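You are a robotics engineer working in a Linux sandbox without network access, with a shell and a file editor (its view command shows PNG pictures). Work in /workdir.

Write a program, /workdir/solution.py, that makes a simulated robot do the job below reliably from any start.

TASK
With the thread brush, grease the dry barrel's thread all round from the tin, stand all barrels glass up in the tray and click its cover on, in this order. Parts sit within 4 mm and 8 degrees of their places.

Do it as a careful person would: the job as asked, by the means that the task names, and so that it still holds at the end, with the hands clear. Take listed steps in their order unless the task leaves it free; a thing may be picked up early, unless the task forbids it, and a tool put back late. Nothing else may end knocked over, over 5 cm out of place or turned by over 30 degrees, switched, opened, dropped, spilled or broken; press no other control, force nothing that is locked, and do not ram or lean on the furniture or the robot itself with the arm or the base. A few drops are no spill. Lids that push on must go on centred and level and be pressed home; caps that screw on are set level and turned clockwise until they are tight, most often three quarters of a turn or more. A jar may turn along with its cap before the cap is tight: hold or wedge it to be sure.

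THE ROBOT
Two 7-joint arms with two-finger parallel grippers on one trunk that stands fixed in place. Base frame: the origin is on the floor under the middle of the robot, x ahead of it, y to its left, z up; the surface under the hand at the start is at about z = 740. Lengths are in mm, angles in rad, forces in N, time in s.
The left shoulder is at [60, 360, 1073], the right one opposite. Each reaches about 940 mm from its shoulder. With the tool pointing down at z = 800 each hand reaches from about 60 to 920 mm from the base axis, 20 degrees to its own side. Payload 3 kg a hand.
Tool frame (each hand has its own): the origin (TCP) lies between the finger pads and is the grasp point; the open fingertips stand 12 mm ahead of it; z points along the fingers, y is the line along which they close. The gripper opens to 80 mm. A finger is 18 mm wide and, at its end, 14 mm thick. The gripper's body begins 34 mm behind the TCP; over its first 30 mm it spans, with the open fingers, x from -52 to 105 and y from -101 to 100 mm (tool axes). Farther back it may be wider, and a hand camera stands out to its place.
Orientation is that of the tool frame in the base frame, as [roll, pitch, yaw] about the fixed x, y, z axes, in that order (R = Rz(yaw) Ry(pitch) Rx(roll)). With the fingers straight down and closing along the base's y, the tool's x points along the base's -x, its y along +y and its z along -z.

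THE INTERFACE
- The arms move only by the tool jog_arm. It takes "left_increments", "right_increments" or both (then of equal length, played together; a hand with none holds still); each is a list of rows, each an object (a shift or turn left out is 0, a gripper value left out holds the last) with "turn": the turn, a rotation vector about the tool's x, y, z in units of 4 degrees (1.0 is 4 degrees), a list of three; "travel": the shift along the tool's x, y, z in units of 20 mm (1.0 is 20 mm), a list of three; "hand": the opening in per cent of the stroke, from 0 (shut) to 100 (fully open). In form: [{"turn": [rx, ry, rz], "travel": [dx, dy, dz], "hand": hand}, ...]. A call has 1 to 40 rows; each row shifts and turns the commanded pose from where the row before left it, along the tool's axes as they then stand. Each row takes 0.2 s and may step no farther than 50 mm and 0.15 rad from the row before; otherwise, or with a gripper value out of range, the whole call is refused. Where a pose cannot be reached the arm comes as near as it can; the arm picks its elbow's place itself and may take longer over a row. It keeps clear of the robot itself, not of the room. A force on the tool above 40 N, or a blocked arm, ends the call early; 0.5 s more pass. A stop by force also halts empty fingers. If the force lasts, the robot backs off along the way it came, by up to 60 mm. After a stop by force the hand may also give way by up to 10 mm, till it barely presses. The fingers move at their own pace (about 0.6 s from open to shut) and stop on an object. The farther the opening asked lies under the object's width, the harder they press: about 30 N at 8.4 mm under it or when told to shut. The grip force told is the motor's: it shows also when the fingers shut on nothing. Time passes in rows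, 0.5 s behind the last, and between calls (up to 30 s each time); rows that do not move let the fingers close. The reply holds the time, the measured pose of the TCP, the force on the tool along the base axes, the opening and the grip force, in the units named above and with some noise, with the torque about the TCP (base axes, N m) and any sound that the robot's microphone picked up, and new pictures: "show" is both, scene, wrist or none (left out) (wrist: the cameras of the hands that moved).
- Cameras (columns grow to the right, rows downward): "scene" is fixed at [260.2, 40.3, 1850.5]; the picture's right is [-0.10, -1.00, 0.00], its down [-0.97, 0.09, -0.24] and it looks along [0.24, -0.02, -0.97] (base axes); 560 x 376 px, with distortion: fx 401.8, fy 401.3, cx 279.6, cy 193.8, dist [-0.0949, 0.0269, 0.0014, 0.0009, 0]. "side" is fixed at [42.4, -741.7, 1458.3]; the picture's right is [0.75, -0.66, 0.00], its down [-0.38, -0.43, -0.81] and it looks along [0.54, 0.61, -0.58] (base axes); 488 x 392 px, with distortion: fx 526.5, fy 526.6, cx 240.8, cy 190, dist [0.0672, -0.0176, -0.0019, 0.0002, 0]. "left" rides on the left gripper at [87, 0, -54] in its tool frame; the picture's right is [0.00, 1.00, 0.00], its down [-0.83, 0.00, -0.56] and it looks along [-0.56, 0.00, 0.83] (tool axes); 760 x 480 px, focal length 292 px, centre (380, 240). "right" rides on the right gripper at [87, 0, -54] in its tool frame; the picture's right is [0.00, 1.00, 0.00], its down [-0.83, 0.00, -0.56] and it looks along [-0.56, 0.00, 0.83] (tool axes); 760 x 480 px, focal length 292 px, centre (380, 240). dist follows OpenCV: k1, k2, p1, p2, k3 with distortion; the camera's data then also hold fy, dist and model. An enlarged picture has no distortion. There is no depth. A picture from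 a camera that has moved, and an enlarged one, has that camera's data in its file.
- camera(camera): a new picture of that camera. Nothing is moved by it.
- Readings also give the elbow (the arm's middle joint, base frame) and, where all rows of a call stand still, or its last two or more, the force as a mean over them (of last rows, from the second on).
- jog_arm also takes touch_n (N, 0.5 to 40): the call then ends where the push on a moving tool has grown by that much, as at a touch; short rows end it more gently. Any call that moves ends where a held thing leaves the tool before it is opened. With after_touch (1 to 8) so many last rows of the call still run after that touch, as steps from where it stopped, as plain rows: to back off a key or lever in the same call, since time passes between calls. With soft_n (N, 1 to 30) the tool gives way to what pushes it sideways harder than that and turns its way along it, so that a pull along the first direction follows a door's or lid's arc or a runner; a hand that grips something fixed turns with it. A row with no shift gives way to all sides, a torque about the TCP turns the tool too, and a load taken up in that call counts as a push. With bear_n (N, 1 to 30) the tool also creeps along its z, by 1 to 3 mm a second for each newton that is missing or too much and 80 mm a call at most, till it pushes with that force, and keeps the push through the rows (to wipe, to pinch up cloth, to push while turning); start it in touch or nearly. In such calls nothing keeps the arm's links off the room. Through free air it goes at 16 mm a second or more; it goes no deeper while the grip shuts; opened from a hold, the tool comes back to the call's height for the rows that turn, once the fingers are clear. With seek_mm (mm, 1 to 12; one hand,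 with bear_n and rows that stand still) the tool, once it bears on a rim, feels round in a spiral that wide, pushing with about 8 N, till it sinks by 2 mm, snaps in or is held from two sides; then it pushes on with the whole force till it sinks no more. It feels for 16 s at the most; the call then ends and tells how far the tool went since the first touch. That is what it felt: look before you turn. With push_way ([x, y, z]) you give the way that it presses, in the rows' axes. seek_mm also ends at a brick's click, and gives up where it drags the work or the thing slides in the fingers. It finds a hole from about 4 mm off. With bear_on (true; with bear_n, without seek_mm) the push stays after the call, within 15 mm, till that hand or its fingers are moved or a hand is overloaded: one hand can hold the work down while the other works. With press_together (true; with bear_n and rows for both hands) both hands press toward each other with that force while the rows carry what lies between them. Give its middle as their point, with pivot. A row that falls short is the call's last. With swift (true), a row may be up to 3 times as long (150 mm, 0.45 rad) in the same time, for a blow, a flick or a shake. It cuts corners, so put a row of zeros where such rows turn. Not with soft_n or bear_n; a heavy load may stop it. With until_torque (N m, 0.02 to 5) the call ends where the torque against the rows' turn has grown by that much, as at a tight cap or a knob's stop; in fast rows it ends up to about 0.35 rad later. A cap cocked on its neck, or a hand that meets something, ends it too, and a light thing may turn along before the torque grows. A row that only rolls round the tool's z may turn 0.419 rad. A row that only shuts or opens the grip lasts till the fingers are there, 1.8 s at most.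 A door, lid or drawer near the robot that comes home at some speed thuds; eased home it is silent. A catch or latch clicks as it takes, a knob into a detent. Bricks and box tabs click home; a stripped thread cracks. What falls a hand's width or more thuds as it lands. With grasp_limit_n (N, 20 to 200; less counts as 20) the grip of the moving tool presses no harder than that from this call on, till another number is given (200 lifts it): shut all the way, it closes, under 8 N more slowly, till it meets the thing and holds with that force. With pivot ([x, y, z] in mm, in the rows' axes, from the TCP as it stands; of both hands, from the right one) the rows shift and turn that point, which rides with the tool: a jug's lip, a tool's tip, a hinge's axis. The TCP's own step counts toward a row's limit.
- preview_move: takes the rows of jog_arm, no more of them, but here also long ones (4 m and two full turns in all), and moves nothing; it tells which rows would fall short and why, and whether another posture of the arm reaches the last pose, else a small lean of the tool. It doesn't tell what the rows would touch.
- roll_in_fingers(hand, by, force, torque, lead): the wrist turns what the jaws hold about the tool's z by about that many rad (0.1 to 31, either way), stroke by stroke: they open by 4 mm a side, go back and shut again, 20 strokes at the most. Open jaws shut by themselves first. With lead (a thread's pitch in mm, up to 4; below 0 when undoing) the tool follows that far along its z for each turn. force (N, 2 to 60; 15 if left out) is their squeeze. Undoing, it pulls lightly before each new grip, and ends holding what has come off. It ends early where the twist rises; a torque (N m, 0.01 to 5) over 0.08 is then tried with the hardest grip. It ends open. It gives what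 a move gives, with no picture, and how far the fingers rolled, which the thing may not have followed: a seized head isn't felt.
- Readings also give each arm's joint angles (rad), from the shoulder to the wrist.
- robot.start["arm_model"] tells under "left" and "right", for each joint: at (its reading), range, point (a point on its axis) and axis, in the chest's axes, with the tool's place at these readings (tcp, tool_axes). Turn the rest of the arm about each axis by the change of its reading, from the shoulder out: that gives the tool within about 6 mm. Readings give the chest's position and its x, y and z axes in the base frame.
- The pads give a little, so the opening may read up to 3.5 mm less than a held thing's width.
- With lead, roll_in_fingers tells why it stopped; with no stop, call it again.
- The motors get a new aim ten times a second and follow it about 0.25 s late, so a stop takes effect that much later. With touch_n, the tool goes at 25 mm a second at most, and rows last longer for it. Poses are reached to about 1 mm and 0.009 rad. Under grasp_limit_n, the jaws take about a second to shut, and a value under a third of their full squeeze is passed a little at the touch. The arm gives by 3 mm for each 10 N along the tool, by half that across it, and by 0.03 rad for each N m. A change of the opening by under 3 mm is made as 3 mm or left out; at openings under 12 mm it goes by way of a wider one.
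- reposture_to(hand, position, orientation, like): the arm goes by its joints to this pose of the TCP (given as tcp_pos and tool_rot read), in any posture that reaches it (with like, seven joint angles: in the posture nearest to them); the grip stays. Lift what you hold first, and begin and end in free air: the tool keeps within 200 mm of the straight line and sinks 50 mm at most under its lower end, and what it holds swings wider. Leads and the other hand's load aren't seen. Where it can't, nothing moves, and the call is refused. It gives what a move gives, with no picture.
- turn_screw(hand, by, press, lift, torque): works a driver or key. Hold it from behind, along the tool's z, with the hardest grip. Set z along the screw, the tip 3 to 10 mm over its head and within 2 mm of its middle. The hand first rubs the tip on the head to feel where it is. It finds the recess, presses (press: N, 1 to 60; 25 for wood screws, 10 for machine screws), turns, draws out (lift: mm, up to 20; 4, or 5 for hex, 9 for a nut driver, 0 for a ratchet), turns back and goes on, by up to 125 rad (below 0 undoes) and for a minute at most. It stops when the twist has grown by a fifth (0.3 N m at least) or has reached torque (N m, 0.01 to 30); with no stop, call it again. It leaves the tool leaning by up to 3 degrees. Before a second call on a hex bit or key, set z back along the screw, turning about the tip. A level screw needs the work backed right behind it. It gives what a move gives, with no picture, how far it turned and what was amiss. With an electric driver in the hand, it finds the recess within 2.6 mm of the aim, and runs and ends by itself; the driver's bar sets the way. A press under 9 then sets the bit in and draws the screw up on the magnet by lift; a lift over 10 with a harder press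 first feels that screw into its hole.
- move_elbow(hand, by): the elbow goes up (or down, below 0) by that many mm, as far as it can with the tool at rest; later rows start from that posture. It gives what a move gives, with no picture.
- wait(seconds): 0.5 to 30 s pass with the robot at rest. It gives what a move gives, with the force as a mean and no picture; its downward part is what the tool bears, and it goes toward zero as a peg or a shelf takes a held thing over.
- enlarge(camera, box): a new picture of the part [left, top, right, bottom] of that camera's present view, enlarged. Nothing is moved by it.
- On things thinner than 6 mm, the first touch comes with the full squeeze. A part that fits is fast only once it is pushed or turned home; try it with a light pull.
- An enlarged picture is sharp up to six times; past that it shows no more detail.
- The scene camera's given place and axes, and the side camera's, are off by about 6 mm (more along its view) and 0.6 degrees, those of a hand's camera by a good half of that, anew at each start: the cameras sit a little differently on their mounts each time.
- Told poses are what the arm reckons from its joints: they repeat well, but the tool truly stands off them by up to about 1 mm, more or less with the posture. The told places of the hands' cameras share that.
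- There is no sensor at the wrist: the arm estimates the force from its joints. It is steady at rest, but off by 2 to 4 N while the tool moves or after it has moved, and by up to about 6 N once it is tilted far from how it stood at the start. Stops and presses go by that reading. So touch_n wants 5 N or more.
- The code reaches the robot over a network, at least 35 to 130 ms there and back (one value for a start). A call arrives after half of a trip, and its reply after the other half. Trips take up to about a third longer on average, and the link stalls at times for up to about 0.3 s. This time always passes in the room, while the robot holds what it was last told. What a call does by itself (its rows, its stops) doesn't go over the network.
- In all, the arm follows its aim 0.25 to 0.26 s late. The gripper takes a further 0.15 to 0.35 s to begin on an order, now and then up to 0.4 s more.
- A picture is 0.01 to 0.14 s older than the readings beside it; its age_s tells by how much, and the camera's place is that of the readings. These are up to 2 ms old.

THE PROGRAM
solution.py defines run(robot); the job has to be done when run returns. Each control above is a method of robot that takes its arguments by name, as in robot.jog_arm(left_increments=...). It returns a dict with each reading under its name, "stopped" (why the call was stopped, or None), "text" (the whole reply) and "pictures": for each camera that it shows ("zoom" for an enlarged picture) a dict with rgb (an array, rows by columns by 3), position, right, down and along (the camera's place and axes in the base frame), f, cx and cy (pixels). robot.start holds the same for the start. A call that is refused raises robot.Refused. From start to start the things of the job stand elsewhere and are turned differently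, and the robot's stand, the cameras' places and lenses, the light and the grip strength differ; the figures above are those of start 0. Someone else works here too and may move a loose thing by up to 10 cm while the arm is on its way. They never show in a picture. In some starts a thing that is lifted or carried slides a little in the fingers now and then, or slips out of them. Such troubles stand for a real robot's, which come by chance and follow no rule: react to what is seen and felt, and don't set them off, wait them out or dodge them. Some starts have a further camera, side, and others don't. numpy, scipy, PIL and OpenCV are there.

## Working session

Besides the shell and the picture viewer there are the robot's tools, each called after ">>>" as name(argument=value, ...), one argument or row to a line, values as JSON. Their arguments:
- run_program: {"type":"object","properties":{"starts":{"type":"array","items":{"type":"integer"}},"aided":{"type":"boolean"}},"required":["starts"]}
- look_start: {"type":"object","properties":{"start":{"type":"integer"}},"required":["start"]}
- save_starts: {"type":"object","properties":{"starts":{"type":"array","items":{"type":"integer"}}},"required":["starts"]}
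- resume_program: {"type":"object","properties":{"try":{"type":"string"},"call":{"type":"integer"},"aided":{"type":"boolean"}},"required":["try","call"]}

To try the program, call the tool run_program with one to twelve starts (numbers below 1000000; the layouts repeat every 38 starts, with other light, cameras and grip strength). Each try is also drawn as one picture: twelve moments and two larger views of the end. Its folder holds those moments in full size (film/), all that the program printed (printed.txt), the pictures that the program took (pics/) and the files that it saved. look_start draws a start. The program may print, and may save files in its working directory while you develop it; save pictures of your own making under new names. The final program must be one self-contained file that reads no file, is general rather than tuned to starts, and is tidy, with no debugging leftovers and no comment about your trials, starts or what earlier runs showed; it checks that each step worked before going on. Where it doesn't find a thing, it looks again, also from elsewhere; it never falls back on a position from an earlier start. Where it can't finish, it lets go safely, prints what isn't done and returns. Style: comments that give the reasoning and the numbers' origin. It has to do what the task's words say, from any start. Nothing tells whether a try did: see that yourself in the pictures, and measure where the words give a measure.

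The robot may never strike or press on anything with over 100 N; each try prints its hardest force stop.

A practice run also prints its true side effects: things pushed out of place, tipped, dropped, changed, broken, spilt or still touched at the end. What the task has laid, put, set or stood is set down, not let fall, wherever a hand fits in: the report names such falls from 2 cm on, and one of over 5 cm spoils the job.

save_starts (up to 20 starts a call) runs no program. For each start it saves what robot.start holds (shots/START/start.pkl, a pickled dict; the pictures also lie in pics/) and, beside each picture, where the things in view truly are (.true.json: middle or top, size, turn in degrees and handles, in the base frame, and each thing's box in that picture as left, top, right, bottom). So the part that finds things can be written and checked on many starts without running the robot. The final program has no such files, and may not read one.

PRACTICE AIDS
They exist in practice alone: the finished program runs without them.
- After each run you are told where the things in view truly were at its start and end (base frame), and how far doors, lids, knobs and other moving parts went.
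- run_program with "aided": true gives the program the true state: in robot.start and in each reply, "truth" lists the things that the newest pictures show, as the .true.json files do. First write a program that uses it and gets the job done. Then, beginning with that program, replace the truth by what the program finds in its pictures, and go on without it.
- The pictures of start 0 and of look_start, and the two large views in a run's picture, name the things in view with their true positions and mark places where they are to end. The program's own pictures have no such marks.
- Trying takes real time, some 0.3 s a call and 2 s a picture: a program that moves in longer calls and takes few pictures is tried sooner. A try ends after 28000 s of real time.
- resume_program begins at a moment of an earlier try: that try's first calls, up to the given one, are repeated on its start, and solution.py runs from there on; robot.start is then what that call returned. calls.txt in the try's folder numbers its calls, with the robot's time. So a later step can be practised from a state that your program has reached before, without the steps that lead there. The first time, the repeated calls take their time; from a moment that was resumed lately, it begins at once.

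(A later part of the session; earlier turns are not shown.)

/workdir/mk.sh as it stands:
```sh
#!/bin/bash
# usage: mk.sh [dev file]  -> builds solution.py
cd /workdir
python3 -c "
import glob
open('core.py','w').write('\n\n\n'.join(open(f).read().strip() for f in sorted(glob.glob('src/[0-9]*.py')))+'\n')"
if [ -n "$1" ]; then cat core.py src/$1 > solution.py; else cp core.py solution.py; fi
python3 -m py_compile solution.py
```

View /workdir/runs/086_start235/film.png

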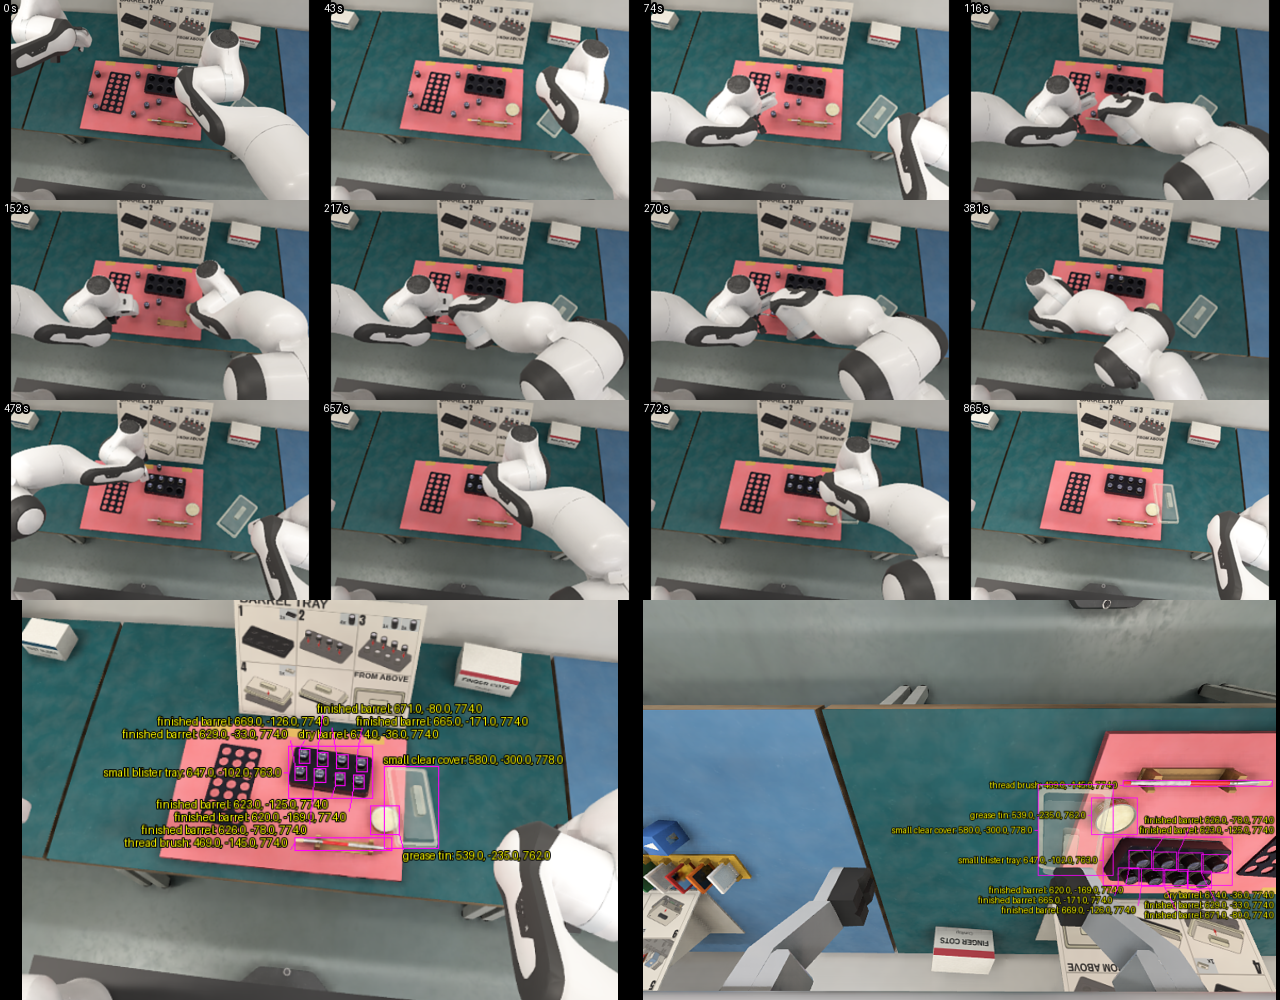

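```bash
cd /workdir && ./mk.sh && awk 'length>120' solution.py | wc -l && wc -l solution.py && grep -n "truth\|open(\|DROPS" solution.py | head; cp -r src /tmp/src_087; md5sum solution.py
```

```text
0
1761 solution.py
daedc3e9b5f4754bf1384213c5c22c9f  solution.py
```

>>> run_program(
  starts=[246,247,248,249,250,251,252,253,254,255,256,257],
)

```text
start 246: the program ran to its end; ended at 919 s after 456 calls; force stops 0; side effects: none; picture: runs/087_start246/film.png
truly, at the start (base frame, mm): thread brush middle [570.0, -245.0, 774.0], turned 90.0 degrees; dry barrel middle [668.0, -127.0, 770.0], turned -71.0 degrees; small blister tray middle [758.0, -252.0, 763.0], turned 90.0 degrees; finished barrel middle [852.0, -156.0, 770.0], turned 57.0 degrees; finished barrel middle [774.0, -100.0, 770.0], turned -159.0 degrees; finished barrel middle [855.0, 112.0, 770.0], turned -27.0 degrees; finished barrel middle [672.0, 115.0, 770.0], turned 10.0 degrees; finished barrel middle [824.0, -78.0, 770.0], turned -95.0 degrees; finished barrel middle [587.0, -22.0, 770.0], turned 5.0 degrees; finished barrel middle [756.0, 120.0, 770.0], turned -134.0 degrees; small clear cover middle [802.0, -552.0, 762.0], turned 141.0 degrees; lot hole plate middle [725.0, 15.0, 754.0], turned -94.0 degrees; grease tin middle [647.0, -315.0, 762.0], turned -80.0 degrees
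truly, at the end (base frame, mm): thread brush middle [569.0, -244.0, 774.0], turned 90.0 degrees; finished barrel middle [736.0, -182.0, 774.0], turned 180.0 degrees; small blister tray middle [759.0, -250.0, 763.0], turned 90.0 degrees; finished barrel middle [737.0, -228.0, 774.0], turned 90.0 degrees; finished barrel middle [736.0, -318.0, 774.0], turned -127.0 degrees; finished barrel middle [783.0, -272.0, 774.0], turned 2.0 degrees; finished barrel middle [737.0, -272.0, 774.0], turned -81.0 degrees; finished barrel middle [782.0, -227.0, 774.0], turned -2.0 degrees; finished barrel middle [782.0, -317.0, 774.0], turned -128.0 degrees; dry barrel middle [781.0, -181.0, 774.0], turned -79.0 degrees; small clear cover middle [759.0, -250.0, 790.0], turned -89.0 degrees; grease tin middle [647.0, -315.0, 762.0], turned -80.0 degrees
Starting over from a fresh look: the left arm did not get there (stopped in row 6 (left hand): the held thing left the tool; the commanded pose is now the measured one)
Starting over from a fresh look: the right hand has lost its hold
Starting over from a fresh look: the right arm did not get there (stopped in row 8 (right hand): the held thing left the tool; the commanded pose is now the measured one)
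The job is done.

start 247: the program ran to its end; ended at 591 s after 311 calls; force stops 0; side effects: none; picture: runs/087_start247/film.png
truly, at the start (base frame, mm): thread brush middle [520.0, -195.0, 774.0], turned 90.0 degrees; dry barrel middle [545.0, 46.0, 770.0], turned -79.0 degrees; small blister tray middle [686.0, -136.0, 763.0], turned 9.0 degrees; finished barrel middle [621.0, 192.0, 770.0], turned 149.0 degrees; finished barrel middle [576.0, -26.0, 770.0], turned -30.0 degrees; finished barrel middle [723.0, -31.0, 770.0], turned -87.0 degrees; finished barrel middle [723.0, 189.0, 770.0], turned 9.0 degrees; finished barrel middle [506.0, -57.0, 770.0], turned 3.0 degrees; finished barrel middle [800.0, 157.0, 770.0], turned 36.0 degrees; finished barrel middle [637.0, -32.0, 770.0], turned -126.0 degrees; small clear cover middle [702.0, -517.0, 762.0], turned -79.0 degrees; lot hole plate middle [653.0, 85.0, 754.0], turned -80.0 degrees; grease tin middle [659.0, -253.0, 762.0], turned -81.0 degrees
truly, at the end (base frame, mm): thread brush middle [520.0, -193.0, 774.0], turned 90.0 degrees; finished barrel middle [749.0, -102.0, 774.0], turned -18.0 degrees; small blister tray middle [685.0, -135.0, 763.0], turned 9.0 degrees; finished barrel middle [706.0, -108.0, 774.0], turned 119.0 degrees; finished barrel middle [755.0, -147.0, 774.0], turned -16.0 degrees; finished barrel middle [617.0, -122.0, 774.0], turned -105.0 degrees; finished barrel middle [668.0, -160.0, 774.0], turned 28.0 degrees; finished barrel middle [623.0, -168.0, 774.0], turned 46.0 degrees; finished barrel middle [712.0, -153.0, 774.0], turned -131.0 degrees; dry barrel middle [661.0, -116.0, 774.0], turned -83.0 degrees; small clear cover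 middle [685.0, -135.0, 790.0], turned -171.0 degrees; grease tin middle [659.0, -253.0, 762.0], turned -81.0 degrees
The job is done.

start 248: the program ran to its end; ended at 617 s after 317 calls; force stops 0; side effects: none; picture: runs/087_start248/film.png
truly, at the start (base frame, mm): thread brush middle [570.0, -195.0, 774.0], turned 90.0 degrees; dry barrel middle [558.0, -19.0, 770.0], turned -160.0 degrees; small blister tray middle [738.0, -118.0, 763.0], turned -92.0 degrees; finished barrel middle [515.0, -100.0, 770.0], turned -130.0 degrees; finished barrel middle [625.0, -92.0, 770.0], turned -53.0 degrees; finished barrel middle [734.0, -264.0, 770.0], turned 65.0 degrees; finished barrel middle [562.0, 47.0, 770.0], turned 32.0 degrees; finished barrel middle [835.0, -37.0, 770.0], turned -54.0 degrees; finished barrel middle [780.0, 157.0, 770.0], turned 127.0 degrees; finished barrel middle [644.0, -28.0, 770.0], turned -41.0 degrees; small clear cover middle [898.0, -517.0, 762.0], turned -133.0 degrees; grease tin middle [635.0, -282.0, 762.0], turned -106.0 degrees; lot hole plate middle [725.0, 65.0, 754.0], turned -94.0 degrees
truly, at the end (base frame, mm): thread brush middle [571.0, -194.0, 774.0], turned 90.0 degrees; finished barrel middle [758.0, -186.0, 774.0], turned -34.0 degrees; small blister tray middle [739.0, -117.0, 763.0], turned -92.0 degrees; finished barrel middle [762.0, -50.0, 774.0], turned -159.0 degrees; finished barrel middle [760.0, -141.0, 774.0], turned -47.0 degrees; finished barrel middle [717.0, -95.0, 774.0], turned 70.0 degrees; finished barrel middle [762.0, -94.0, 774.0], turned 21.0 degrees; finished barrel middle [715.0, -183.0, 774.0], turned 148.0 degrees; finished barrel middle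 [715.0, -140.0, 774.0], turned 143.0 degrees; dry barrel middle [718.0, -49.0, 774.0], turned -155.0 degrees; small clear cover middle [739.0, -117.0, 790.0], turned -92.0 degrees; grease tin middle [635.0, -282.0, 762.0], turned -106.0 degrees
The job is done.

start 249: the program ran to its end; ended at 1319 s after 657 calls; force stops 0; side effects: none; picture: runs/087_start249/film.png
truly, at the start (base frame, mm): thread brush middle [520.0, -95.0, 774.0], turned 90.0 degrees; dry barrel middle [612.0, -54.0, 770.0], turned -19.0 degrees; small blister tray middle [722.0, -47.0, 763.0], turned -93.0 degrees; finished barrel middle [722.0, 78.0, 770.0], turned 47.0 degrees; finished barrel middle [624.0, 23.0, 770.0], turned -123.0 degrees; finished barrel middle [523.0, 250.0, 770.0], turned 142.0 degrees; finished barrel middle [653.0, 271.0, 770.0], turned 57.0 degrees; finished barrel middle [525.0, 96.0, 770.0], turned -118.0 degrees; finished barrel middle [584.0, -110.0, 770.0], turned 65.0 degrees; finished barrel middle [525.0, 145.0, 770.0], turned -127.0 degrees; small clear cover middle [685.0, -346.0, 762.0], turned 15.0 degrees; grease tin middle [690.0, -199.0, 762.0], turned -88.0 degrees; lot hole plate middle [675.0, 165.0, 754.0], turned -94.0 degrees
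truly, at the end (base frame, mm): thread brush middle [520.0, -96.0, 774.0], turned 90.0 degrees; finished barrel middle [742.0, -114.0, 774.0], turned -156.0 degrees; small blister tray middle [722.0, -47.0, 763.0], turned -93.0 degrees; finished barrel middle [697.0, -114.0, 774.0], turned 86.0 degrees; finished barrel middle [701.0, -24.0, 774.0], turned -109.0 degrees; finished barrel middle [746.0, -24.0, 774.0], turned 115.0 degrees; finished barrel middle [699.0, -69.0, 774.0], turned 47.0 degrees; finished barrel middle [704.0, 21.0, 774.0], turned 109.0 degrees; finished barrel middle [743.0, -70.0, 774.0], turned -152.0 degrees; dry barrel middle [747.0, 19.0, 774.0], turned -165.0 degrees; small clear cover middle [722.0, -47.0, 790.0], turned 88.0 degrees
Starting over from a fresh look: a barrel is not where it was
Starting over from a fresh look: the thread is not greased all round
Starting over from a fresh look: the thread is not greased all round
Starting over from a fresh look: the left arm did not get there (stopped in row 5 (left hand): the held thing left the tool; the commanded pose is now the measured one)
Starting over from a fresh look: the right arm did not get there (stopped in row 7 (right hand): the held thing left the tool; the commanded pose is now the measured one)
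The job is done.

start 250: the program ran to its end; ended at 616 s after 324 calls; force stops 0; side effects: none; picture: runs/087_start250/film.png
truly, at the start (base frame, mm): thread brush middle [470.0, -145.0, 774.0], turned 90.0 degrees; dry barrel middle [690.0, -243.0, 770.0], turned -109.0 degrees; small blister tray middle [641.0, -73.0, 763.0], turned -93.0 degrees; finished barrel middle [439.0, -79.0, 770.0], turned 83.0 degrees; finished barrel middle [556.0, -116.0, 770.0], turned -172.0 degrees; finished barrel middle [508.0, -73.0, 770.0], turned 80.0 degrees; finished barrel middle [715.0, 207.0, 770.0], turned -89.0 degrees; finished barrel middle [586.0, 217.0, 770.0], turned 47.0 degrees; finished barrel middle [667.0, 211.0, 770.0], turned -15.0 degrees; finished barrel middle [539.0, -18.0, 770.0], turned 66.0 degrees; small clear cover middle [625.0, -385.0, 762.0], turned 3.0 degrees; grease tin middle [609.0, -241.0, 762.0], turned -80.0 degrees; lot hole plate middle [625.0, 115.0, 754.0], turned -94.0 degrees
truly, at the end (base frame, mm): thread brush middle [471.0, -142.0, 774.0], turned 90.0 degrees; finished barrel middle [659.0, -139.0, 774.0], turned -126.0 degrees; small blister tray middle [641.0, -71.0, 763.0], turned -93.0 degrees; finished barrel middle [664.0, -49.0, 774.0], turned 31.0 degrees; finished barrel middle [623.0, -2.0, 774.0], turned 39.0 degrees; finished barrel middle [615.0, -138.0, 774.0], turned -96.0 degrees; finished barrel middle [620.0, -48.0, 774.0], turned 48.0 degrees; finished barrel middle [617.0, -93.0, 774.0], turned -26.0 degrees; finished barrel middle [663.0, -95.0, 774.0], turned 67.0 degrees; dry barrel middle [668.0, -5.0, 774.0], turned -72.0 degrees; small clear cover middle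 [641.0, -71.0, 790.0], turned 87.0 degrees; grease tin middle [609.0, -241.0, 762.0], turned -80.0 degrees
The job is done.

start 251: the program ran to its end; ended at 1845 s after 877 calls; force stops 0; side effects: none; picture: runs/087_start251/film.png
truly, at the start (base frame, mm): thread brush middle [470.0, -95.0, 774.0], turned 90.0 degrees; dry barrel middle [477.0, 269.0, 770.0], turned 47.0 degrees; small blister tray middle [680.0, -123.0, 763.0], turned -66.0 degrees; finished barrel middle [705.0, 279.0, 770.0], turned 168.0 degrees; finished barrel middle [406.0, 25.0, 770.0], turned -87.0 degrees; finished barrel middle [412.0, -108.0, 770.0], turned -159.0 degrees; finished barrel middle [563.0, -40.0, 770.0], turned 162.0 degrees; finished barrel middle [475.0, 198.0, 770.0], turned 31.0 degrees; finished barrel middle [646.0, 24.0, 770.0], turned -23.0 degrees; finished barrel middle [628.0, 262.0, 770.0], turned -172.0 degrees; small clear cover middle [566.0, -388.0, 762.0], turned -114.0 degrees; grease tin middle [542.0, -176.0, 762.0], turned -101.0 degrees; lot hole plate middle [625.0, 165.0, 754.0], turned -94.0 degrees
truly, at the end (base frame, mm): thread brush middle [469.0, -95.0, 774.0], turned 90.0 degrees; finished barrel middle [728.0, -175.0, 774.0], turned -119.0 degrees; small blister tray middle [679.0, -122.0, 763.0], turned -66.0 degrees; finished barrel middle [668.0, -153.0, 774.0], turned -143.0 degrees; finished barrel middle [690.0, -93.0, 774.0], turned -141.0 degrees; finished barrel middle [686.0, -194.0, 774.0], turned -175.0 degrees; finished barrel middle [709.0, -133.0, 774.0], turned 34.0 degrees; finished barrel middle [649.0, -112.0, 774.0], turned -18.0 degrees; finished barrel middle [632.0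, -70.0, 774.0], turned -140.0 degrees; dry barrel middle [673.0, -51.0, 774.0], turned -166.0 degrees; small clear cover middle [679.0, -122.0, 790.0], turned -66.0 degrees; grease tin middle [542.0, -175.0, 762.0], turned -101.0 degrees
Starting over from a fresh look: the left arm did not get there (stopped in row 1 (right hand): the held thing left the tool; the commanded pose is now the measured one)
Starting over from a fresh look: the left arm did not get there (stopped in row 4 (left hand): the held thing left the tool; the commanded pose is now the measured one)
Starting over from a fresh look: the brush has turned in the fingers
Starting over from a fresh look: the left arm did not get there (stopped in row 5 (left hand): the held thing left the tool; the commanded pose is now the measured one)
Starting over from a fresh look: the left arm did not get there (stopped in row 5 (left hand): the held thing left the tool; the commanded pose is now the measured one)
Starting over from a fresh look: the left arm did not get there (stopped in row 5 (left hand): the held thing left the tool; the commanded pose is now the measured one)
Starting over from a fresh look: the thread is not greased all round
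Starting over from a fresh look: the brush has turned in the fingers
The job is done.

start 252: the program ran to its end; ended at 630 s after 331 calls; force stops 0; side effects: none; picture: runs/087_start252/film.png
truly, at the start (base frame, mm): thread brush middle [570.0, -195.0, 774.0], turned 90.0 degrees; dry barrel middle [611.0, -34.0, 770.0], turned -80.0 degrees; small blister tray middle [776.0, -196.0, 763.0], turned -100.0 degrees; finished barrel middle [672.0, -48.0, 770.0], turned -117.0 degrees; finished barrel middle [746.0, 159.0, 770.0], turned 87.0 degrees; finished barrel middle [608.0, -89.0, 770.0], turned 171.0 degrees; finished barrel middle [548.0, 31.0, 770.0], turned -94.0 degrees; finished barrel middle [663.0, 161.0, 770.0], turned 98.0 degrees; finished barrel middle [830.0, 66.0, 770.0], turned -44.0 degrees; finished barrel middle [798.0, 171.0, 770.0], turned -96.0 degrees; small clear cover middle [769.0, -470.0, 762.0], turned -26.0 degrees; grease tin middle [651.0, -181.0, 762.0], turned -90.0 degrees; lot hole plate middle [716.0, 63.0, 754.0], turned -95.0 degrees
truly, at the end (base frame, mm): thread brush middle [570.0, -193.0, 774.0], turned 90.0 degrees; finished barrel middle [784.0, -267.0, 774.0], turned -129.0 degrees; small blister tray middle [775.0, -196.0, 763.0], turned -99.0 degrees; finished barrel middle [747.0, -214.0, 774.0], turned 174.0 degrees; finished barrel middle [793.0, -222.0, 774.0], turned 177.0 degrees; finished barrel middle [800.0, -177.0, 774.0], turned -111.0 degrees; finished barrel middle [763.0, -126.0, 774.0], turned 46.0 degrees; finished barrel middle [740.0, -259.0, 774.0], turned 40.0 degrees; finished barrel middle [756.0, -170.0, 774.0], turned -96.0 degrees; dry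 barrel middle [809.0, -133.0, 774.0], turned -93.0 degrees; small clear cover middle [775.0, -196.0, 790.0], turned 80.0 degrees
The job is done.

start 253: the program ran to its end; ended at 2134 s after 1027 calls; force stops 0; side effects: none; picture: runs/087_start253/film.png
truly, at the start (base frame, mm): thread brush middle [470.0, -145.0, 774.0], turned 90.0 degrees; dry barrel middle [608.0, 211.0, 770.0], turned 166.0 degrees; small blister tray middle [671.0, -83.0, 763.0], turned 74.0 degrees; finished barrel middle [541.0, 22.0, 770.0], turned -47.0 degrees; finished barrel middle [465.0, 165.0, 770.0], turned -4.0 degrees; finished barrel middle [565.0, -131.0, 770.0], turned -104.0 degrees; finished barrel middle [751.0, 216.0, 770.0], turned 163.0 degrees; finished barrel middle [417.0, 21.0, 770.0], turned -8.0 degrees; finished barrel middle [467.0, 63.0, 770.0], turned -23.0 degrees; finished barrel middle [541.0, -69.0, 770.0], turned 129.0 degrees; small clear cover middle [531.0, -406.0, 762.0], turned -1.0 degrees; lot hole plate middle [625.0, 115.0, 754.0], turned -94.0 degrees; grease tin middle [545.0, -224.0, 762.0], turned -85.0 degrees; tray leaflet middle [898.0, -133.0, 873.0], turned -89.0 degrees
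truly, at the end (base frame, mm): thread brush middle [470.0, -144.0, 774.0], turned 89.0 degrees; dry barrel middle [711.0, -24.0, 774.0], turned -69.0 degrees; small blister tray middle [671.0, -83.0, 763.0], turned 74.0 degrees; finished barrel middle [655.0, -55.0, 774.0], turned -40.0 degrees; finished barrel middle [668.0, -10.0, 774.0], turned -71.0 degrees; finished barrel middle [644.0, -100.0, 774.0], turned -128.0 degrees; finished barrel middle [631.0, -141.0, 774.0], turned 142.0 degrees; finished barrel middle [699.0, -66.0, 774.0], turned -29.0 degrees; finished barrel middle [687.0, -110.0, 774.0], turned -47.0 degrees; finished barrel middle [673.0, -153.0, 774.0], turned 117.0 degrees; small clear cover middle [559.0, -343.0, 769.0], turned 14.0 degrees; grease tin middle [545.0, -224.0, 762.0], turned -85.0 degrees
Starting over from a fresh look: the right arm did not get there (stopped in row 7 (right hand): the held thing left the tool; the commanded pose is now the measured one)
Starting over from a fresh look: the right arm did not get there (stopped in row 7 (left hand): the held thing left the tool; the commanded pose is now the measured one)
Starting over from a fresh look: the brush has turned in the fingers
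Starting over from a fresh look: the left arm did not get there (stopped in row 8 (left hand): the held thing left the tool; the commanded pose is now the measured one)
Starting over from a fresh look: the right arm did not get there (stopped in row 6 (right hand): the held thing left the tool; the commanded pose is now the measured one)
Starting over from a fresh look: the cover is not where it was
Starting over from a fresh look: the cover is not where it was
Starting over from a fresh look: the cover is not where it was
Starting over from a fresh look: the cover is not where it was
Starting over from a fresh look: the cover is not where it was
Starting over from a fresh look: the cover is not where it was
Starting over from a fresh look: the cover is not where it was
Starting over from a fresh look: the cover is not where it was
Starting over from a fresh look: the cover is not where it was
Starting over from a fresh look: the cover is not where it was
Starting over from a fresh look: the cover is not where it was
Starting over from a fresh look: the cover is not where it was
Starting over from a fresh look: the cover is not where it was
Starting over from a fresh look: the cover is not where it was
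Not done: clicking the cover on

start 254: the program ran to its end; ended at 849 s after 427 calls; force stops 0; side effects: none; picture: runs/087_start254/film.png
truly, at the start (base frame, mm): thread brush middle [520.0, -195.0, 774.0], turned 90.0 degrees; dry barrel middle [593.0, -189.0, 770.0], turned -103.0 degrees; small blister tray middle [711.0, -193.0, 763.0], turned -90.0 degrees; finished barrel middle [439.0, -189.0, 758.0], turned -1.0 degrees; finished barrel middle [594.0, -121.0, 770.0], turned -6.0 degrees; finished barrel middle [698.0, -48.0, 770.0], turned 34.0 degrees; finished barrel middle [538.0, 90.0, 770.0], turned -178.0 degrees; finished barrel middle [529.0, -18.0, 770.0], turned -171.0 degrees; finished barrel middle [527.0, 151.0, 770.0], turned 154.0 degrees; finished barrel middle [732.0, 156.0, 770.0], turned 53.0 degrees; small clear cover middle [702.0, -470.0, 762.0], turned 177.0 degrees; lot hole plate middle [675.0, 65.0, 754.0], turned -94.0 degrees; grease tin middle [580.0, -283.0, 762.0], turned -105.0 degrees
truly, at the end (base frame, mm): thread brush middle [521.0, -195.0, 774.0], turned 90.0 degrees; finished barrel middle [736.0, -261.0, 774.0], turned 169.0 degrees; small blister tray middle [712.0, -193.0, 763.0], turned -90.0 degrees; finished barrel middle [735.0, -125.0, 774.0], turned 17.0 degrees; finished barrel middle [692.0, -126.0, 774.0], turned -24.0 degrees; finished barrel middle [691.0, -261.0, 774.0], turned 10.0 degrees; finished barrel middle [736.0, -217.0, 774.0], turned -179.0 degrees; finished barrel middle [736.0, -170.0, 774.0], turned 138.0 degrees; finished barrel middle [689.0, -216.0, 774.0], turned 146.0 degrees; dry barrel middle [691.0, -170.0, 774.0], turned 141.0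 degrees; small clear cover middle [712.0, -193.0, 790.0], turned -90.0 degrees; grease tin middle [580.0, -283.0, 762.0], turned -105.0 degrees
Starting over from a fresh look: the left arm did not get there (stopped in row 3 (left hand): the held thing left the tool; the commanded pose is now the measured one)
Starting over from a fresh look: the left arm did not get there (stopped in row 19 (left hand): the held thing left the tool; the commanded pose is now the measured one)
The job is done.

start 255: the program ran to its end; ended at 667 s after 337 calls; force stops 0; side effects: none; picture: runs/087_start255/film.png
truly, at the start (base frame, mm): thread brush middle [470.0, -145.0, 774.0], turned 90.0 degrees; dry barrel middle [699.0, -243.0, 770.0], turned 14.0 degrees; small blister tray middle [642.0, -114.0, 763.0], turned -90.0 degrees; finished barrel middle [541.0, -138.0, 770.0], turned -19.0 degrees; finished barrel middle [446.0, 78.0, 770.0], turned -152.0 degrees; finished barrel middle [539.0, -48.0, 770.0], turned 135.0 degrees; finished barrel middle [726.0, -116.0, 770.0], turned 158.0 degrees; finished barrel middle [580.0, 219.0, 770.0], turned -72.0 degrees; finished barrel middle [489.0, 133.0, 770.0], turned -3.0 degrees; finished barrel middle [746.0, -16.0, 770.0], turned -59.0 degrees; small clear cover middle [651.0, -437.0, 762.0], turned -143.0 degrees; lot hole plate middle [625.0, 115.0, 754.0], turned -94.0 degrees; grease tin middle [530.0, -240.0, 762.0], turned -95.0 degrees; tray leaflet middle [908.0, -7.0, 873.0], turned -99.0 degrees
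truly, at the end (base frame, mm): thread brush middle [470.0, -144.0, 774.0], turned 90.0 degrees; finished barrel middle [664.0, -180.0, 774.0], turned -13.0 degrees; small blister tray middle [642.0, -113.0, 763.0], turned -90.0 degrees; finished barrel middle [665.0, -89.0, 774.0], turned -169.0 degrees; finished barrel middle [620.0, -46.0, 774.0], turned 177.0 degrees; finished barrel middle [619.0, -136.0, 774.0], turned -170.0 degrees; finished barrel middle [620.0, -90.0, 774.0], turned -109.0 degrees; finished barrel middle [664.0, -135.0, 774.0], turned -24.0 degrees; finished barrel middle [619.0, -182.0, 774.0], turned -39.0 degrees; dry barrel middle [664.0, -45.0, 774.0], turned -12.0 degrees; small clear cover middle [642.0, -113.0, 790.0], turned -90.0 degrees; grease tin middle [530.0, -240.0, 762.0], turned -95.0 degrees
Starting over from a fresh look: a barrel is not where it was
The job is done.

start 256: the program ran to its end; ended at 617 s after 319 calls; force stops 0; side effects: none; picture: runs/087_start256/film.png
truly, at the start (base frame, mm): thread brush middle [570.0, -195.0, 774.0], turned 90.0 degrees; dry barrel middle [755.0, -302.0, 770.0], turned -122.0 degrees; small blister tray middle [740.0, -145.0, 763.0], turned -90.0 degrees; finished barrel middle [541.0, 19.0, 770.0], turned -147.0 degrees; finished barrel middle [825.0, 171.0, 770.0], turned 143.0 degrees; finished barrel middle [646.0, -223.0, 770.0], turned -100.0 degrees; finished barrel middle [618.0, -130.0, 770.0], turned 148.0 degrees; finished barrel middle [833.0, -206.0, 770.0], turned -48.0 degrees; finished barrel middle [623.0, 167.0, 770.0], turned -11.0 degrees; finished barrel middle [838.0, -119.0, 770.0], turned -19.0 degrees; small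 clear cover middle [799.0, -493.0, 762.0], turned -39.0 degrees; grease tin middle [648.0, -293.0, 762.0], turned -84.0 degrees; lot hole plate middle [725.0, 65.0, 754.0], turned -94.0 degrees
truly, at the end (base frame, mm): thread brush middle [570.0, -196.0, 774.0], turned 90.0 degrees; finished barrel middle [765.0, -216.0, 774.0], turned -92.0 degrees; small blister tray middle [741.0, -148.0, 763.0], turned -90.0 degrees; finished barrel middle [764.0, -81.0, 774.0], turned 175.0 degrees; finished barrel middle [718.0, -126.0, 774.0], turned 145.0 degrees; finished barrel middle [764.0, -126.0, 774.0], turned 166.0 degrees; finished barrel middle [719.0, -216.0, 774.0], turned -113.0 degrees; finished barrel middle [765.0, -170.0, 774.0], turned -23.0 degrees; finished barrel middle [720.0, -172.0, 774.0], turned 11.0 degrees; dry barrel middle [718.0, -81.0, 774.0], turned -96.0 degrees; small clear cover middle [741.0, -148.0, 790.0], turned 90.0 degrees; grease tin middle [648.0, -293.0, 762.0], turned -84.0 degrees
The job is done.

start 257: the program ran to its end; ended at 666 s after 333 calls; force stops 0; side effects: none; picture: runs/087_start257/film.png
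truly, at the start (base frame, mm): thread brush middle [520.0, -95.0, 774.0], turned 90.0 degrees; dry barrel middle [608.0, -40.0, 770.0], turned 8.0 degrees; small blister tray middle [743.0, -24.0, 763.0], turned -81.0 degrees; finished barrel middle [842.0, 161.0, 752.0], turned 91.0 degrees; finished barrel middle [520.0, 103.0, 770.0], turned 136.0 degrees; finished barrel middle [487.0, -163.0, 770.0], turned -85.0 degrees; finished barrel middle [766.0, 255.0, 770.0], turned 150.0 degrees; finished barrel middle [729.0, -183.0, 770.0], turned 67.0 degrees; finished barrel middle [515.0, 217.0, 770.0], turned 32.0 degrees; finished barrel middle [593.0, 256.0, 770.0], turned 176.0 degrees; small clear cover middle [619.0, -365.0, 762.0], turned -161.0 degrees; grease tin middle [591.0, -122.0, 762.0], turned -92.0 degrees; lot hole plate middle [675.0, 165.0, 754.0], turned -94.0 degrees
truly, at the end (base frame, mm): thread brush middle [520.0, -93.0, 774.0], turned 90.0 degrees; finished barrel middle [776.0, -87.0, 774.0], turned 126.0 degrees; small blister tray middle [744.0, -23.0, 763.0], turned -81.0 degrees; finished barrel middle [732.0, -94.0, 774.0], turned -35.0 degrees; finished barrel middle [763.0, 3.0, 774.0], turned 28.0 degrees; finished barrel middle [712.0, 41.0, 774.0], turned 155.0 degrees; finished barrel middle [725.0, -49.0, 774.0], turned 77.0 degrees; finished barrel middle [769.0, -43.0, 774.0], turned 19.0 degrees; finished barrel middle [719.0, -3.0, 774.0], turned -165.0 degrees; dry barrel middle [756.0, 48.0, 774.0], turned 21.0 degrees; small clear cover middle [744.0, -23.0, 790.0], turned -81.0 degrees
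The job is done.
```

View /workdir/runs/087_start253/film.png

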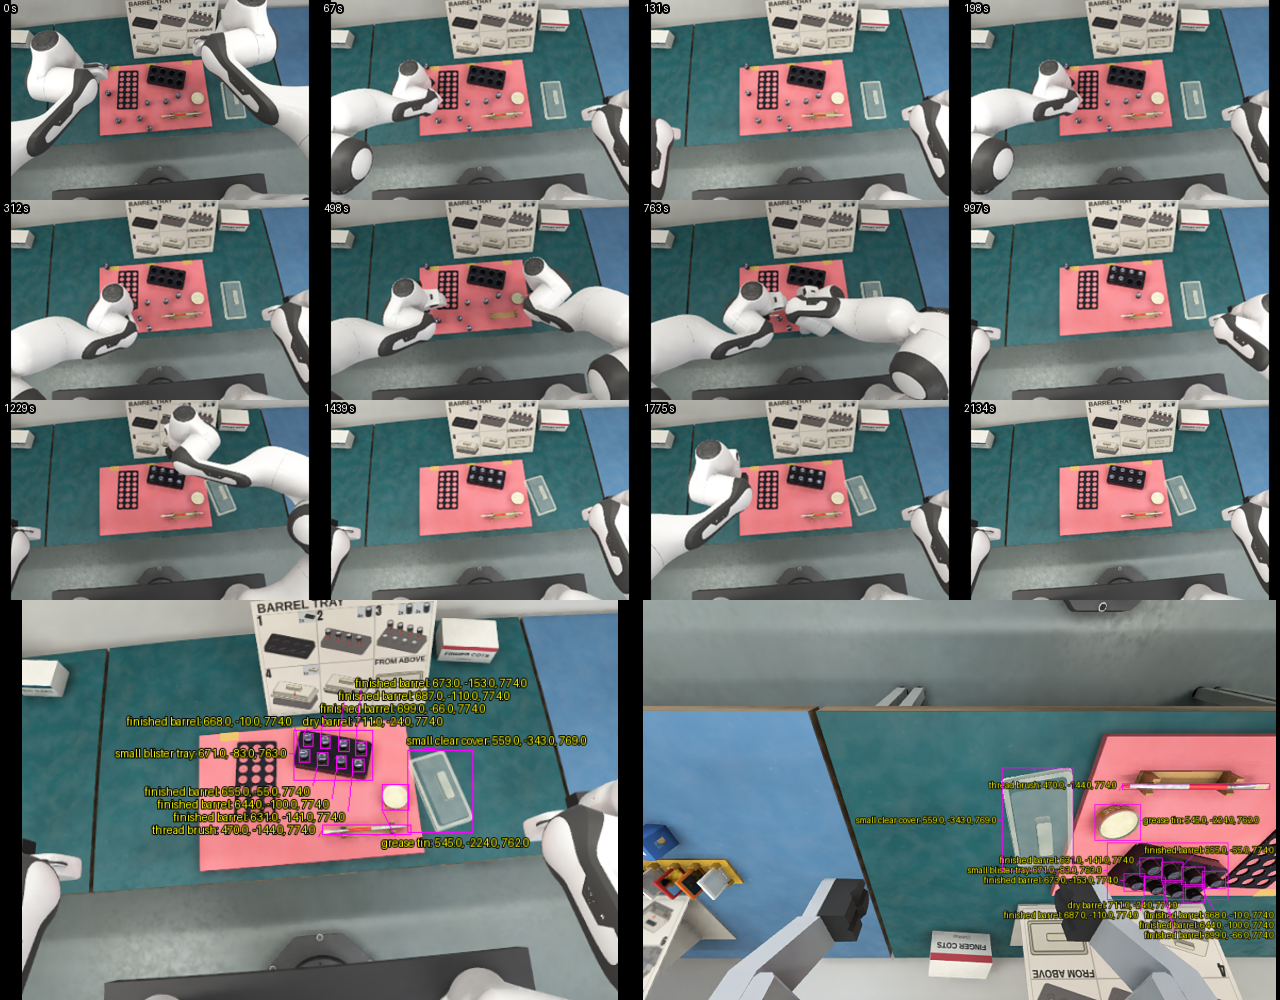

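```bash
cd /workdir && cat src/30_shapes.py src/40_view.py
```

```text
# --------------------------------------------------------------------------
# Shapes (mm), as measured in close pictures of the parts and of the hand
# --------------------------------------------------------------------------
BENCH = 740.0  # from the robot's description
MAT = BENCH + 12  # the top of the work mat


def ring(radius, z, n=24):
    a = np.arange(n) * 2 * np.pi / n
    return np.stack([radius * np.cos(a), radius * np.sin(a), np.full(n, float(z))], 1)


def rounded(length, width, radius, z):
    """Outline of a rectangle with round corners."""
    a = (np.linspace(0, np.pi / 2, 5) + np.arange(4)[:, None] * np.pi / 2).ravel()
    x = np.repeat([1, -1, -1, 1], 5) * (length / 2 - radius) + radius * np.cos(a)
    y = np.repeat([1, 1, -1, -1], 5) * (width / 2 - radius) + radius * np.sin(a)
    return np.stack([x, y, np.full(20, float(z))], 1)


def lattice(xs, ys, zs):
    return np.stack(np.meshgrid(xs, ys, zs, indexing='ij'), -1).reshape(-1, 3).astype(float)


def placed(points, place, yaw=0.0):
    """Points given in a thing's own frame, for one place and yaw or for many."""
    c, s = np.cos(yaw)[..., None], np.sin(yaw)[..., None]
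    x, y, z = points.T
    return np.stack([c * x - s * y, s * x + c * y, z + 0 * c], -1) + np.asarray(place)[..., None, :3]


# A barrel: foot 0-5, thread 5-20, plain collar 20-36, glass on top; given about its middle.
BARREL_RADIUS, BARREL_HEIGHT = 12.0, 36.0
BARREL = np.vstack([ring(10, -18), ring(12, -13), ring(12, 18)])
# Flat things are given about the middle of their underside. The cover's outline leaves out its clear
# ridge, 22 mm wide and 16 mm high, by which it is held.
TRAY = np.vstack([rounded(187.6, 98.4, 9.5, 0), rounded(187.6, 98.4, 9.5, 2), rounded(185.6, 95.7, 8.5, 21)])
TRAY_HEIGHT, POCKET_FLOOR = 22.0, 4.0
POCKETS = lattice([-67.5, -22.5, 22.5, 67.5], [-22.5, 22.5], [POCKET_FLOOR])
COVER = np.vstack([rounded(195.5, 105.2, 8.5, 0), rounded(191.3, 101.5, 8.5, 9.3), rounded(173.5, 83.3, 8, 29.4)])
COVER_HOME = 15.5  # of its rim over the tray's underside once it has clicked on
TIN = ring(30, 20, 32)
GREASE_LEVEL = 17.5
BRUSH_HALF = 105.0
BRUSH = np.vstack([ring(4.5, -BRUSH_HALF, 8), ring(4.5, BRUSH_HALF, 8)])
TUFT, RED, WHITE = ('yellow', 0, 19), ('red', 61, 118), ('pale', 118, 200)  # from and to how far behind the tip
# The base and the two posts of the brush's rest, each with its place along the brush.
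REST = [(lattice([-half, half], [-15, 15], [top]), along)
        for half, top, along in ((67, 4, -3), (6, 27, -60), (6, 27, 53))]


def hand_pieces(opening):
    """The hand as convex pieces in the tool frame: four for the fingers, then body, plug, camera and wrist."""
    pieces = []
    for side in (-1, 1):
        inner = side * opening / 2
        pieces.append(lattice([-9, 9], [inner, inner + side * 14], [-6, 12]))
        pieces.append(np.vstack([lattice([-9, 9], [inner, inner + side * 15], [-6]),
                                 lattice([-11, 11], [inner, inner + side * 26], [-20, -36])]))
    return pieces + [lattice([-21, 21], [-101, 101], [-34, -100]), lattice([-52, -21], [-18, 18], [-46, -82]),
                     np.array([[x, y, z] for x, z in ((92, -49), (105, -68), (85, -83), (71, -63), (21, -70))
                               for y in (-14.0, 14.0)]),
                     np.vstack([ring(46, -105, 8), ring(60, -260, 8)])]


@lru_cache(None)
def hand_points(opening):
    """Points all over the hand, closest together on its small pieces."""
    share = np.linspace(0, 1, 25)[:, None, None, None]
    points = []
    for piece in hand_pieces(opening):
        between = (piece * share + piece[:, None] * (1 - share)).reshape(-1, 3)
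        spacing = np.ptp(piece, axis=0).min() / 2.5
        points += [piece, between[np.unique(np.round(between / spacing), axis=0, return_index=True)[1]]]
    return np.vstack(points)


def tip_depth(lean):
    """How far the lowest corner of the fingertips lies under the TCP."""
    return 12 * np.cos(lean) + 9 * abs(np.sin(lean))


# --------------------------------------------------------------------------
# Pictures
# --------------------------------------------------------------------------
def ramp(x, zero, one):
    """A soft threshold: 0 up to the first value, 1 from the second on."""
    return np.clip((x - zero) / (one - zero), 0, 1)


class View:
    """One picture of a hand camera, turned into maps of how much each pixel is of one kind.

    The fingers, and what they hold unless it is the clear cover, are marked as hidden."""

    def __init__(self, picture, arm):
        self.arm, self.f = arm, picture['f']
        self.centre = np.array([picture['cx'], picture['cy']]) - 0.5
        self.told_place = np.array(picture['position'], float)
        self.told_axes = np.array([picture['right'], picture['down'], picture['along']], float).T
        self.shape = picture['rgb'].shape[:2]
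        self.hidden = np.zeros(self.shape, np.uint8)
        self.q = arm.measured()
        for piece in hand_pieces(arm.width())[:4]:
            self.paint(self.hidden, to_room(self.q, piece), self.f / 30)
        if arm.load and arm.load.thing.kind != 'film':
            self.paint(self.hidden, to_room(self.q, arm.load.points), self.f / 30)
        self.maps = self.colour_maps(picture['rgb'])

    @staticmethod
    def colour_maps(rgb):
        """The mat is pink and the bench teal: both have red and green far apart and blue level with green,
        while the parts are close to grey. Mat and bench also give the picture's cast and exposure.

        The picture is scaled so that the mat reads about (240, 135, 139) and the bench (60, 107, 110).
        Each threshold lies between the colours that the things it tells apart have on that scale."""
        r, g, b = cv2.GaussianBlur(rgb.astype(np.float32), (0, 0), 0.7).transpose(2, 0, 1) + 1
        level = (b > 0.85 * g) & (b < 1.2 * g)
        pink = level & (r > np.minimum(1.35 * g, 250)) & (r < 2.3 * g) & (r > np.maximum(g + 20, 110))
        teal = level & (g > 1.4 * r) & (g > 40)

        def usual(values, otherwise):
            return float(np.median(values)) if len(values) > 2000 else otherwise
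        green = usual(g[pink], 1.26 * usual(g[teal], 107))
        # In a bright picture the mat's red is clipped, and is made up from its green. White stays white.
        white = ramp(g, min(1.25 * green, 236), min(1.4 * green, 250))
        r += level * ramp(r, 245, 253) * (1 - white) * np.maximum(1.7 * g - r, 0)
        gain = np.maximum(135 / green, 0.9 * ramp(g, 0, 240) ** 4)
        r, g, b = gain * r, gain * g, gain * b * 1.03 / usual((b / g)[pink | teal], 1.03)
        hue = r / g / usual((r / g)[teal], 0.56)
        top = np.maximum(r, np.maximum(g, b))
        mat = np.minimum(ramp((r - g) / usual((r - g)[pink], 105), 0.25, 0.8),
                         ramp(r / usual(r[pink], 240), 0.35, 0.8))
        bench = ramp((g - r) / usual((g - r)[teal], 46), 0.2, 0.8)
        thing = 1 - np.maximum(mat, bench)
        pale = ramp(np.minimum(r, g), 140, 185) * ramp(r / g, 1.35, 1.15)  # the tin, the brush's butt
        return {
            'mat': mat * ramp(b / g, 0.75, 0.9),
            'thing': thing,  # neither mat nor bench
            'dim': thing * ramp(top, 185, 125),  # all of a barrel, but not the fingers or the leaflet
            'dark': thing * ramp(top, 135, 75),  # black plastic
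            'glass': thing * ramp(top, 45, 80) * np.maximum(ramp(b / g, 1.02, 1.13), ramp(b, 190, 240)),
            'yellow': ramp(b / g, 0.99, 0.86) * ramp(g, 30, 55),  # a greased thread, the tuft
            'blue': b / g,  # tells how much grease there is
            'pale': cv2.morphologyEx(pale, cv2.MORPH_CLOSE, np.ones((5, 5))),  # with the shadow inside the tin's rim
            'film': ramp(hue, 1.12, 1.43) * ramp(hue, 2.35, 2.05) * ramp(g, 65, 95),  # the cover on the bench
            'red': ramp(r / g, 2.1, 2.8) * ramp(r, 110, 160) * ramp(b / g, 1.5, 1.25),  # the brush's band
        }

    def pixels(self, points):
        error = self.arm.mount_error
        d = ((points - self.told_place) @ self.told_axes - error[:3]) @ cv2.Rodrigues(np.radians(error[3:]))[0]
        return self.centre + self.f * d[..., :2] / np.maximum(d[..., 2:], 1.0)

    def paint(self, mask, points, grow=0.0):
        """Mark the outline of a convex thing, grown by so many pixels."""
        u = self.pixels(points)[:, None] + ring(grow, 0, 8)[:, :2]
        cv2.fillConvexPoly(mask, cv2.convexHull(np.round(u.reshape(-1, 2).clip(-9e3, 9e3)).astype(np.int32)), 1)

    def read(self, kind, u, ignore=None):
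        """A map's values at pixels; NaN off the picture and behind the hand."""
        image = np.where(self.hidden if ignore is None else self.hidden | ignore, np.nan, self.maps[kind])
        return map_coordinates(image, [u[..., 1], u[..., 0]], order=1, cval=np.nan)

    def sample(self, kind, points, ignore=None):
        return self.read(kind, self.pixels(points), ignore)


def mean(values, axis=0, otherwise=np.nan):
    """Mean of what was seen."""
    values = np.asarray(values)
    seen = np.sum(~np.isnan(values), axis)
    return np.where(seen > 0, np.nansum(values, axis) / np.maximum(seen, 1), otherwise)


# The part of the bench that the hands can work on, in cells of 2 mm.
CELL = 2.0
GRID = lattice(np.arange(280, 1060, CELL), np.arange(-760, 560, CELL), [0]).reshape(390, 660, 3)


def from_above(views, kind, z):
    """For each view, a map of the bench that is true for what lies at height z."""
    return np.array([view.sample(kind, GRID + z * UP) for view in views])
```

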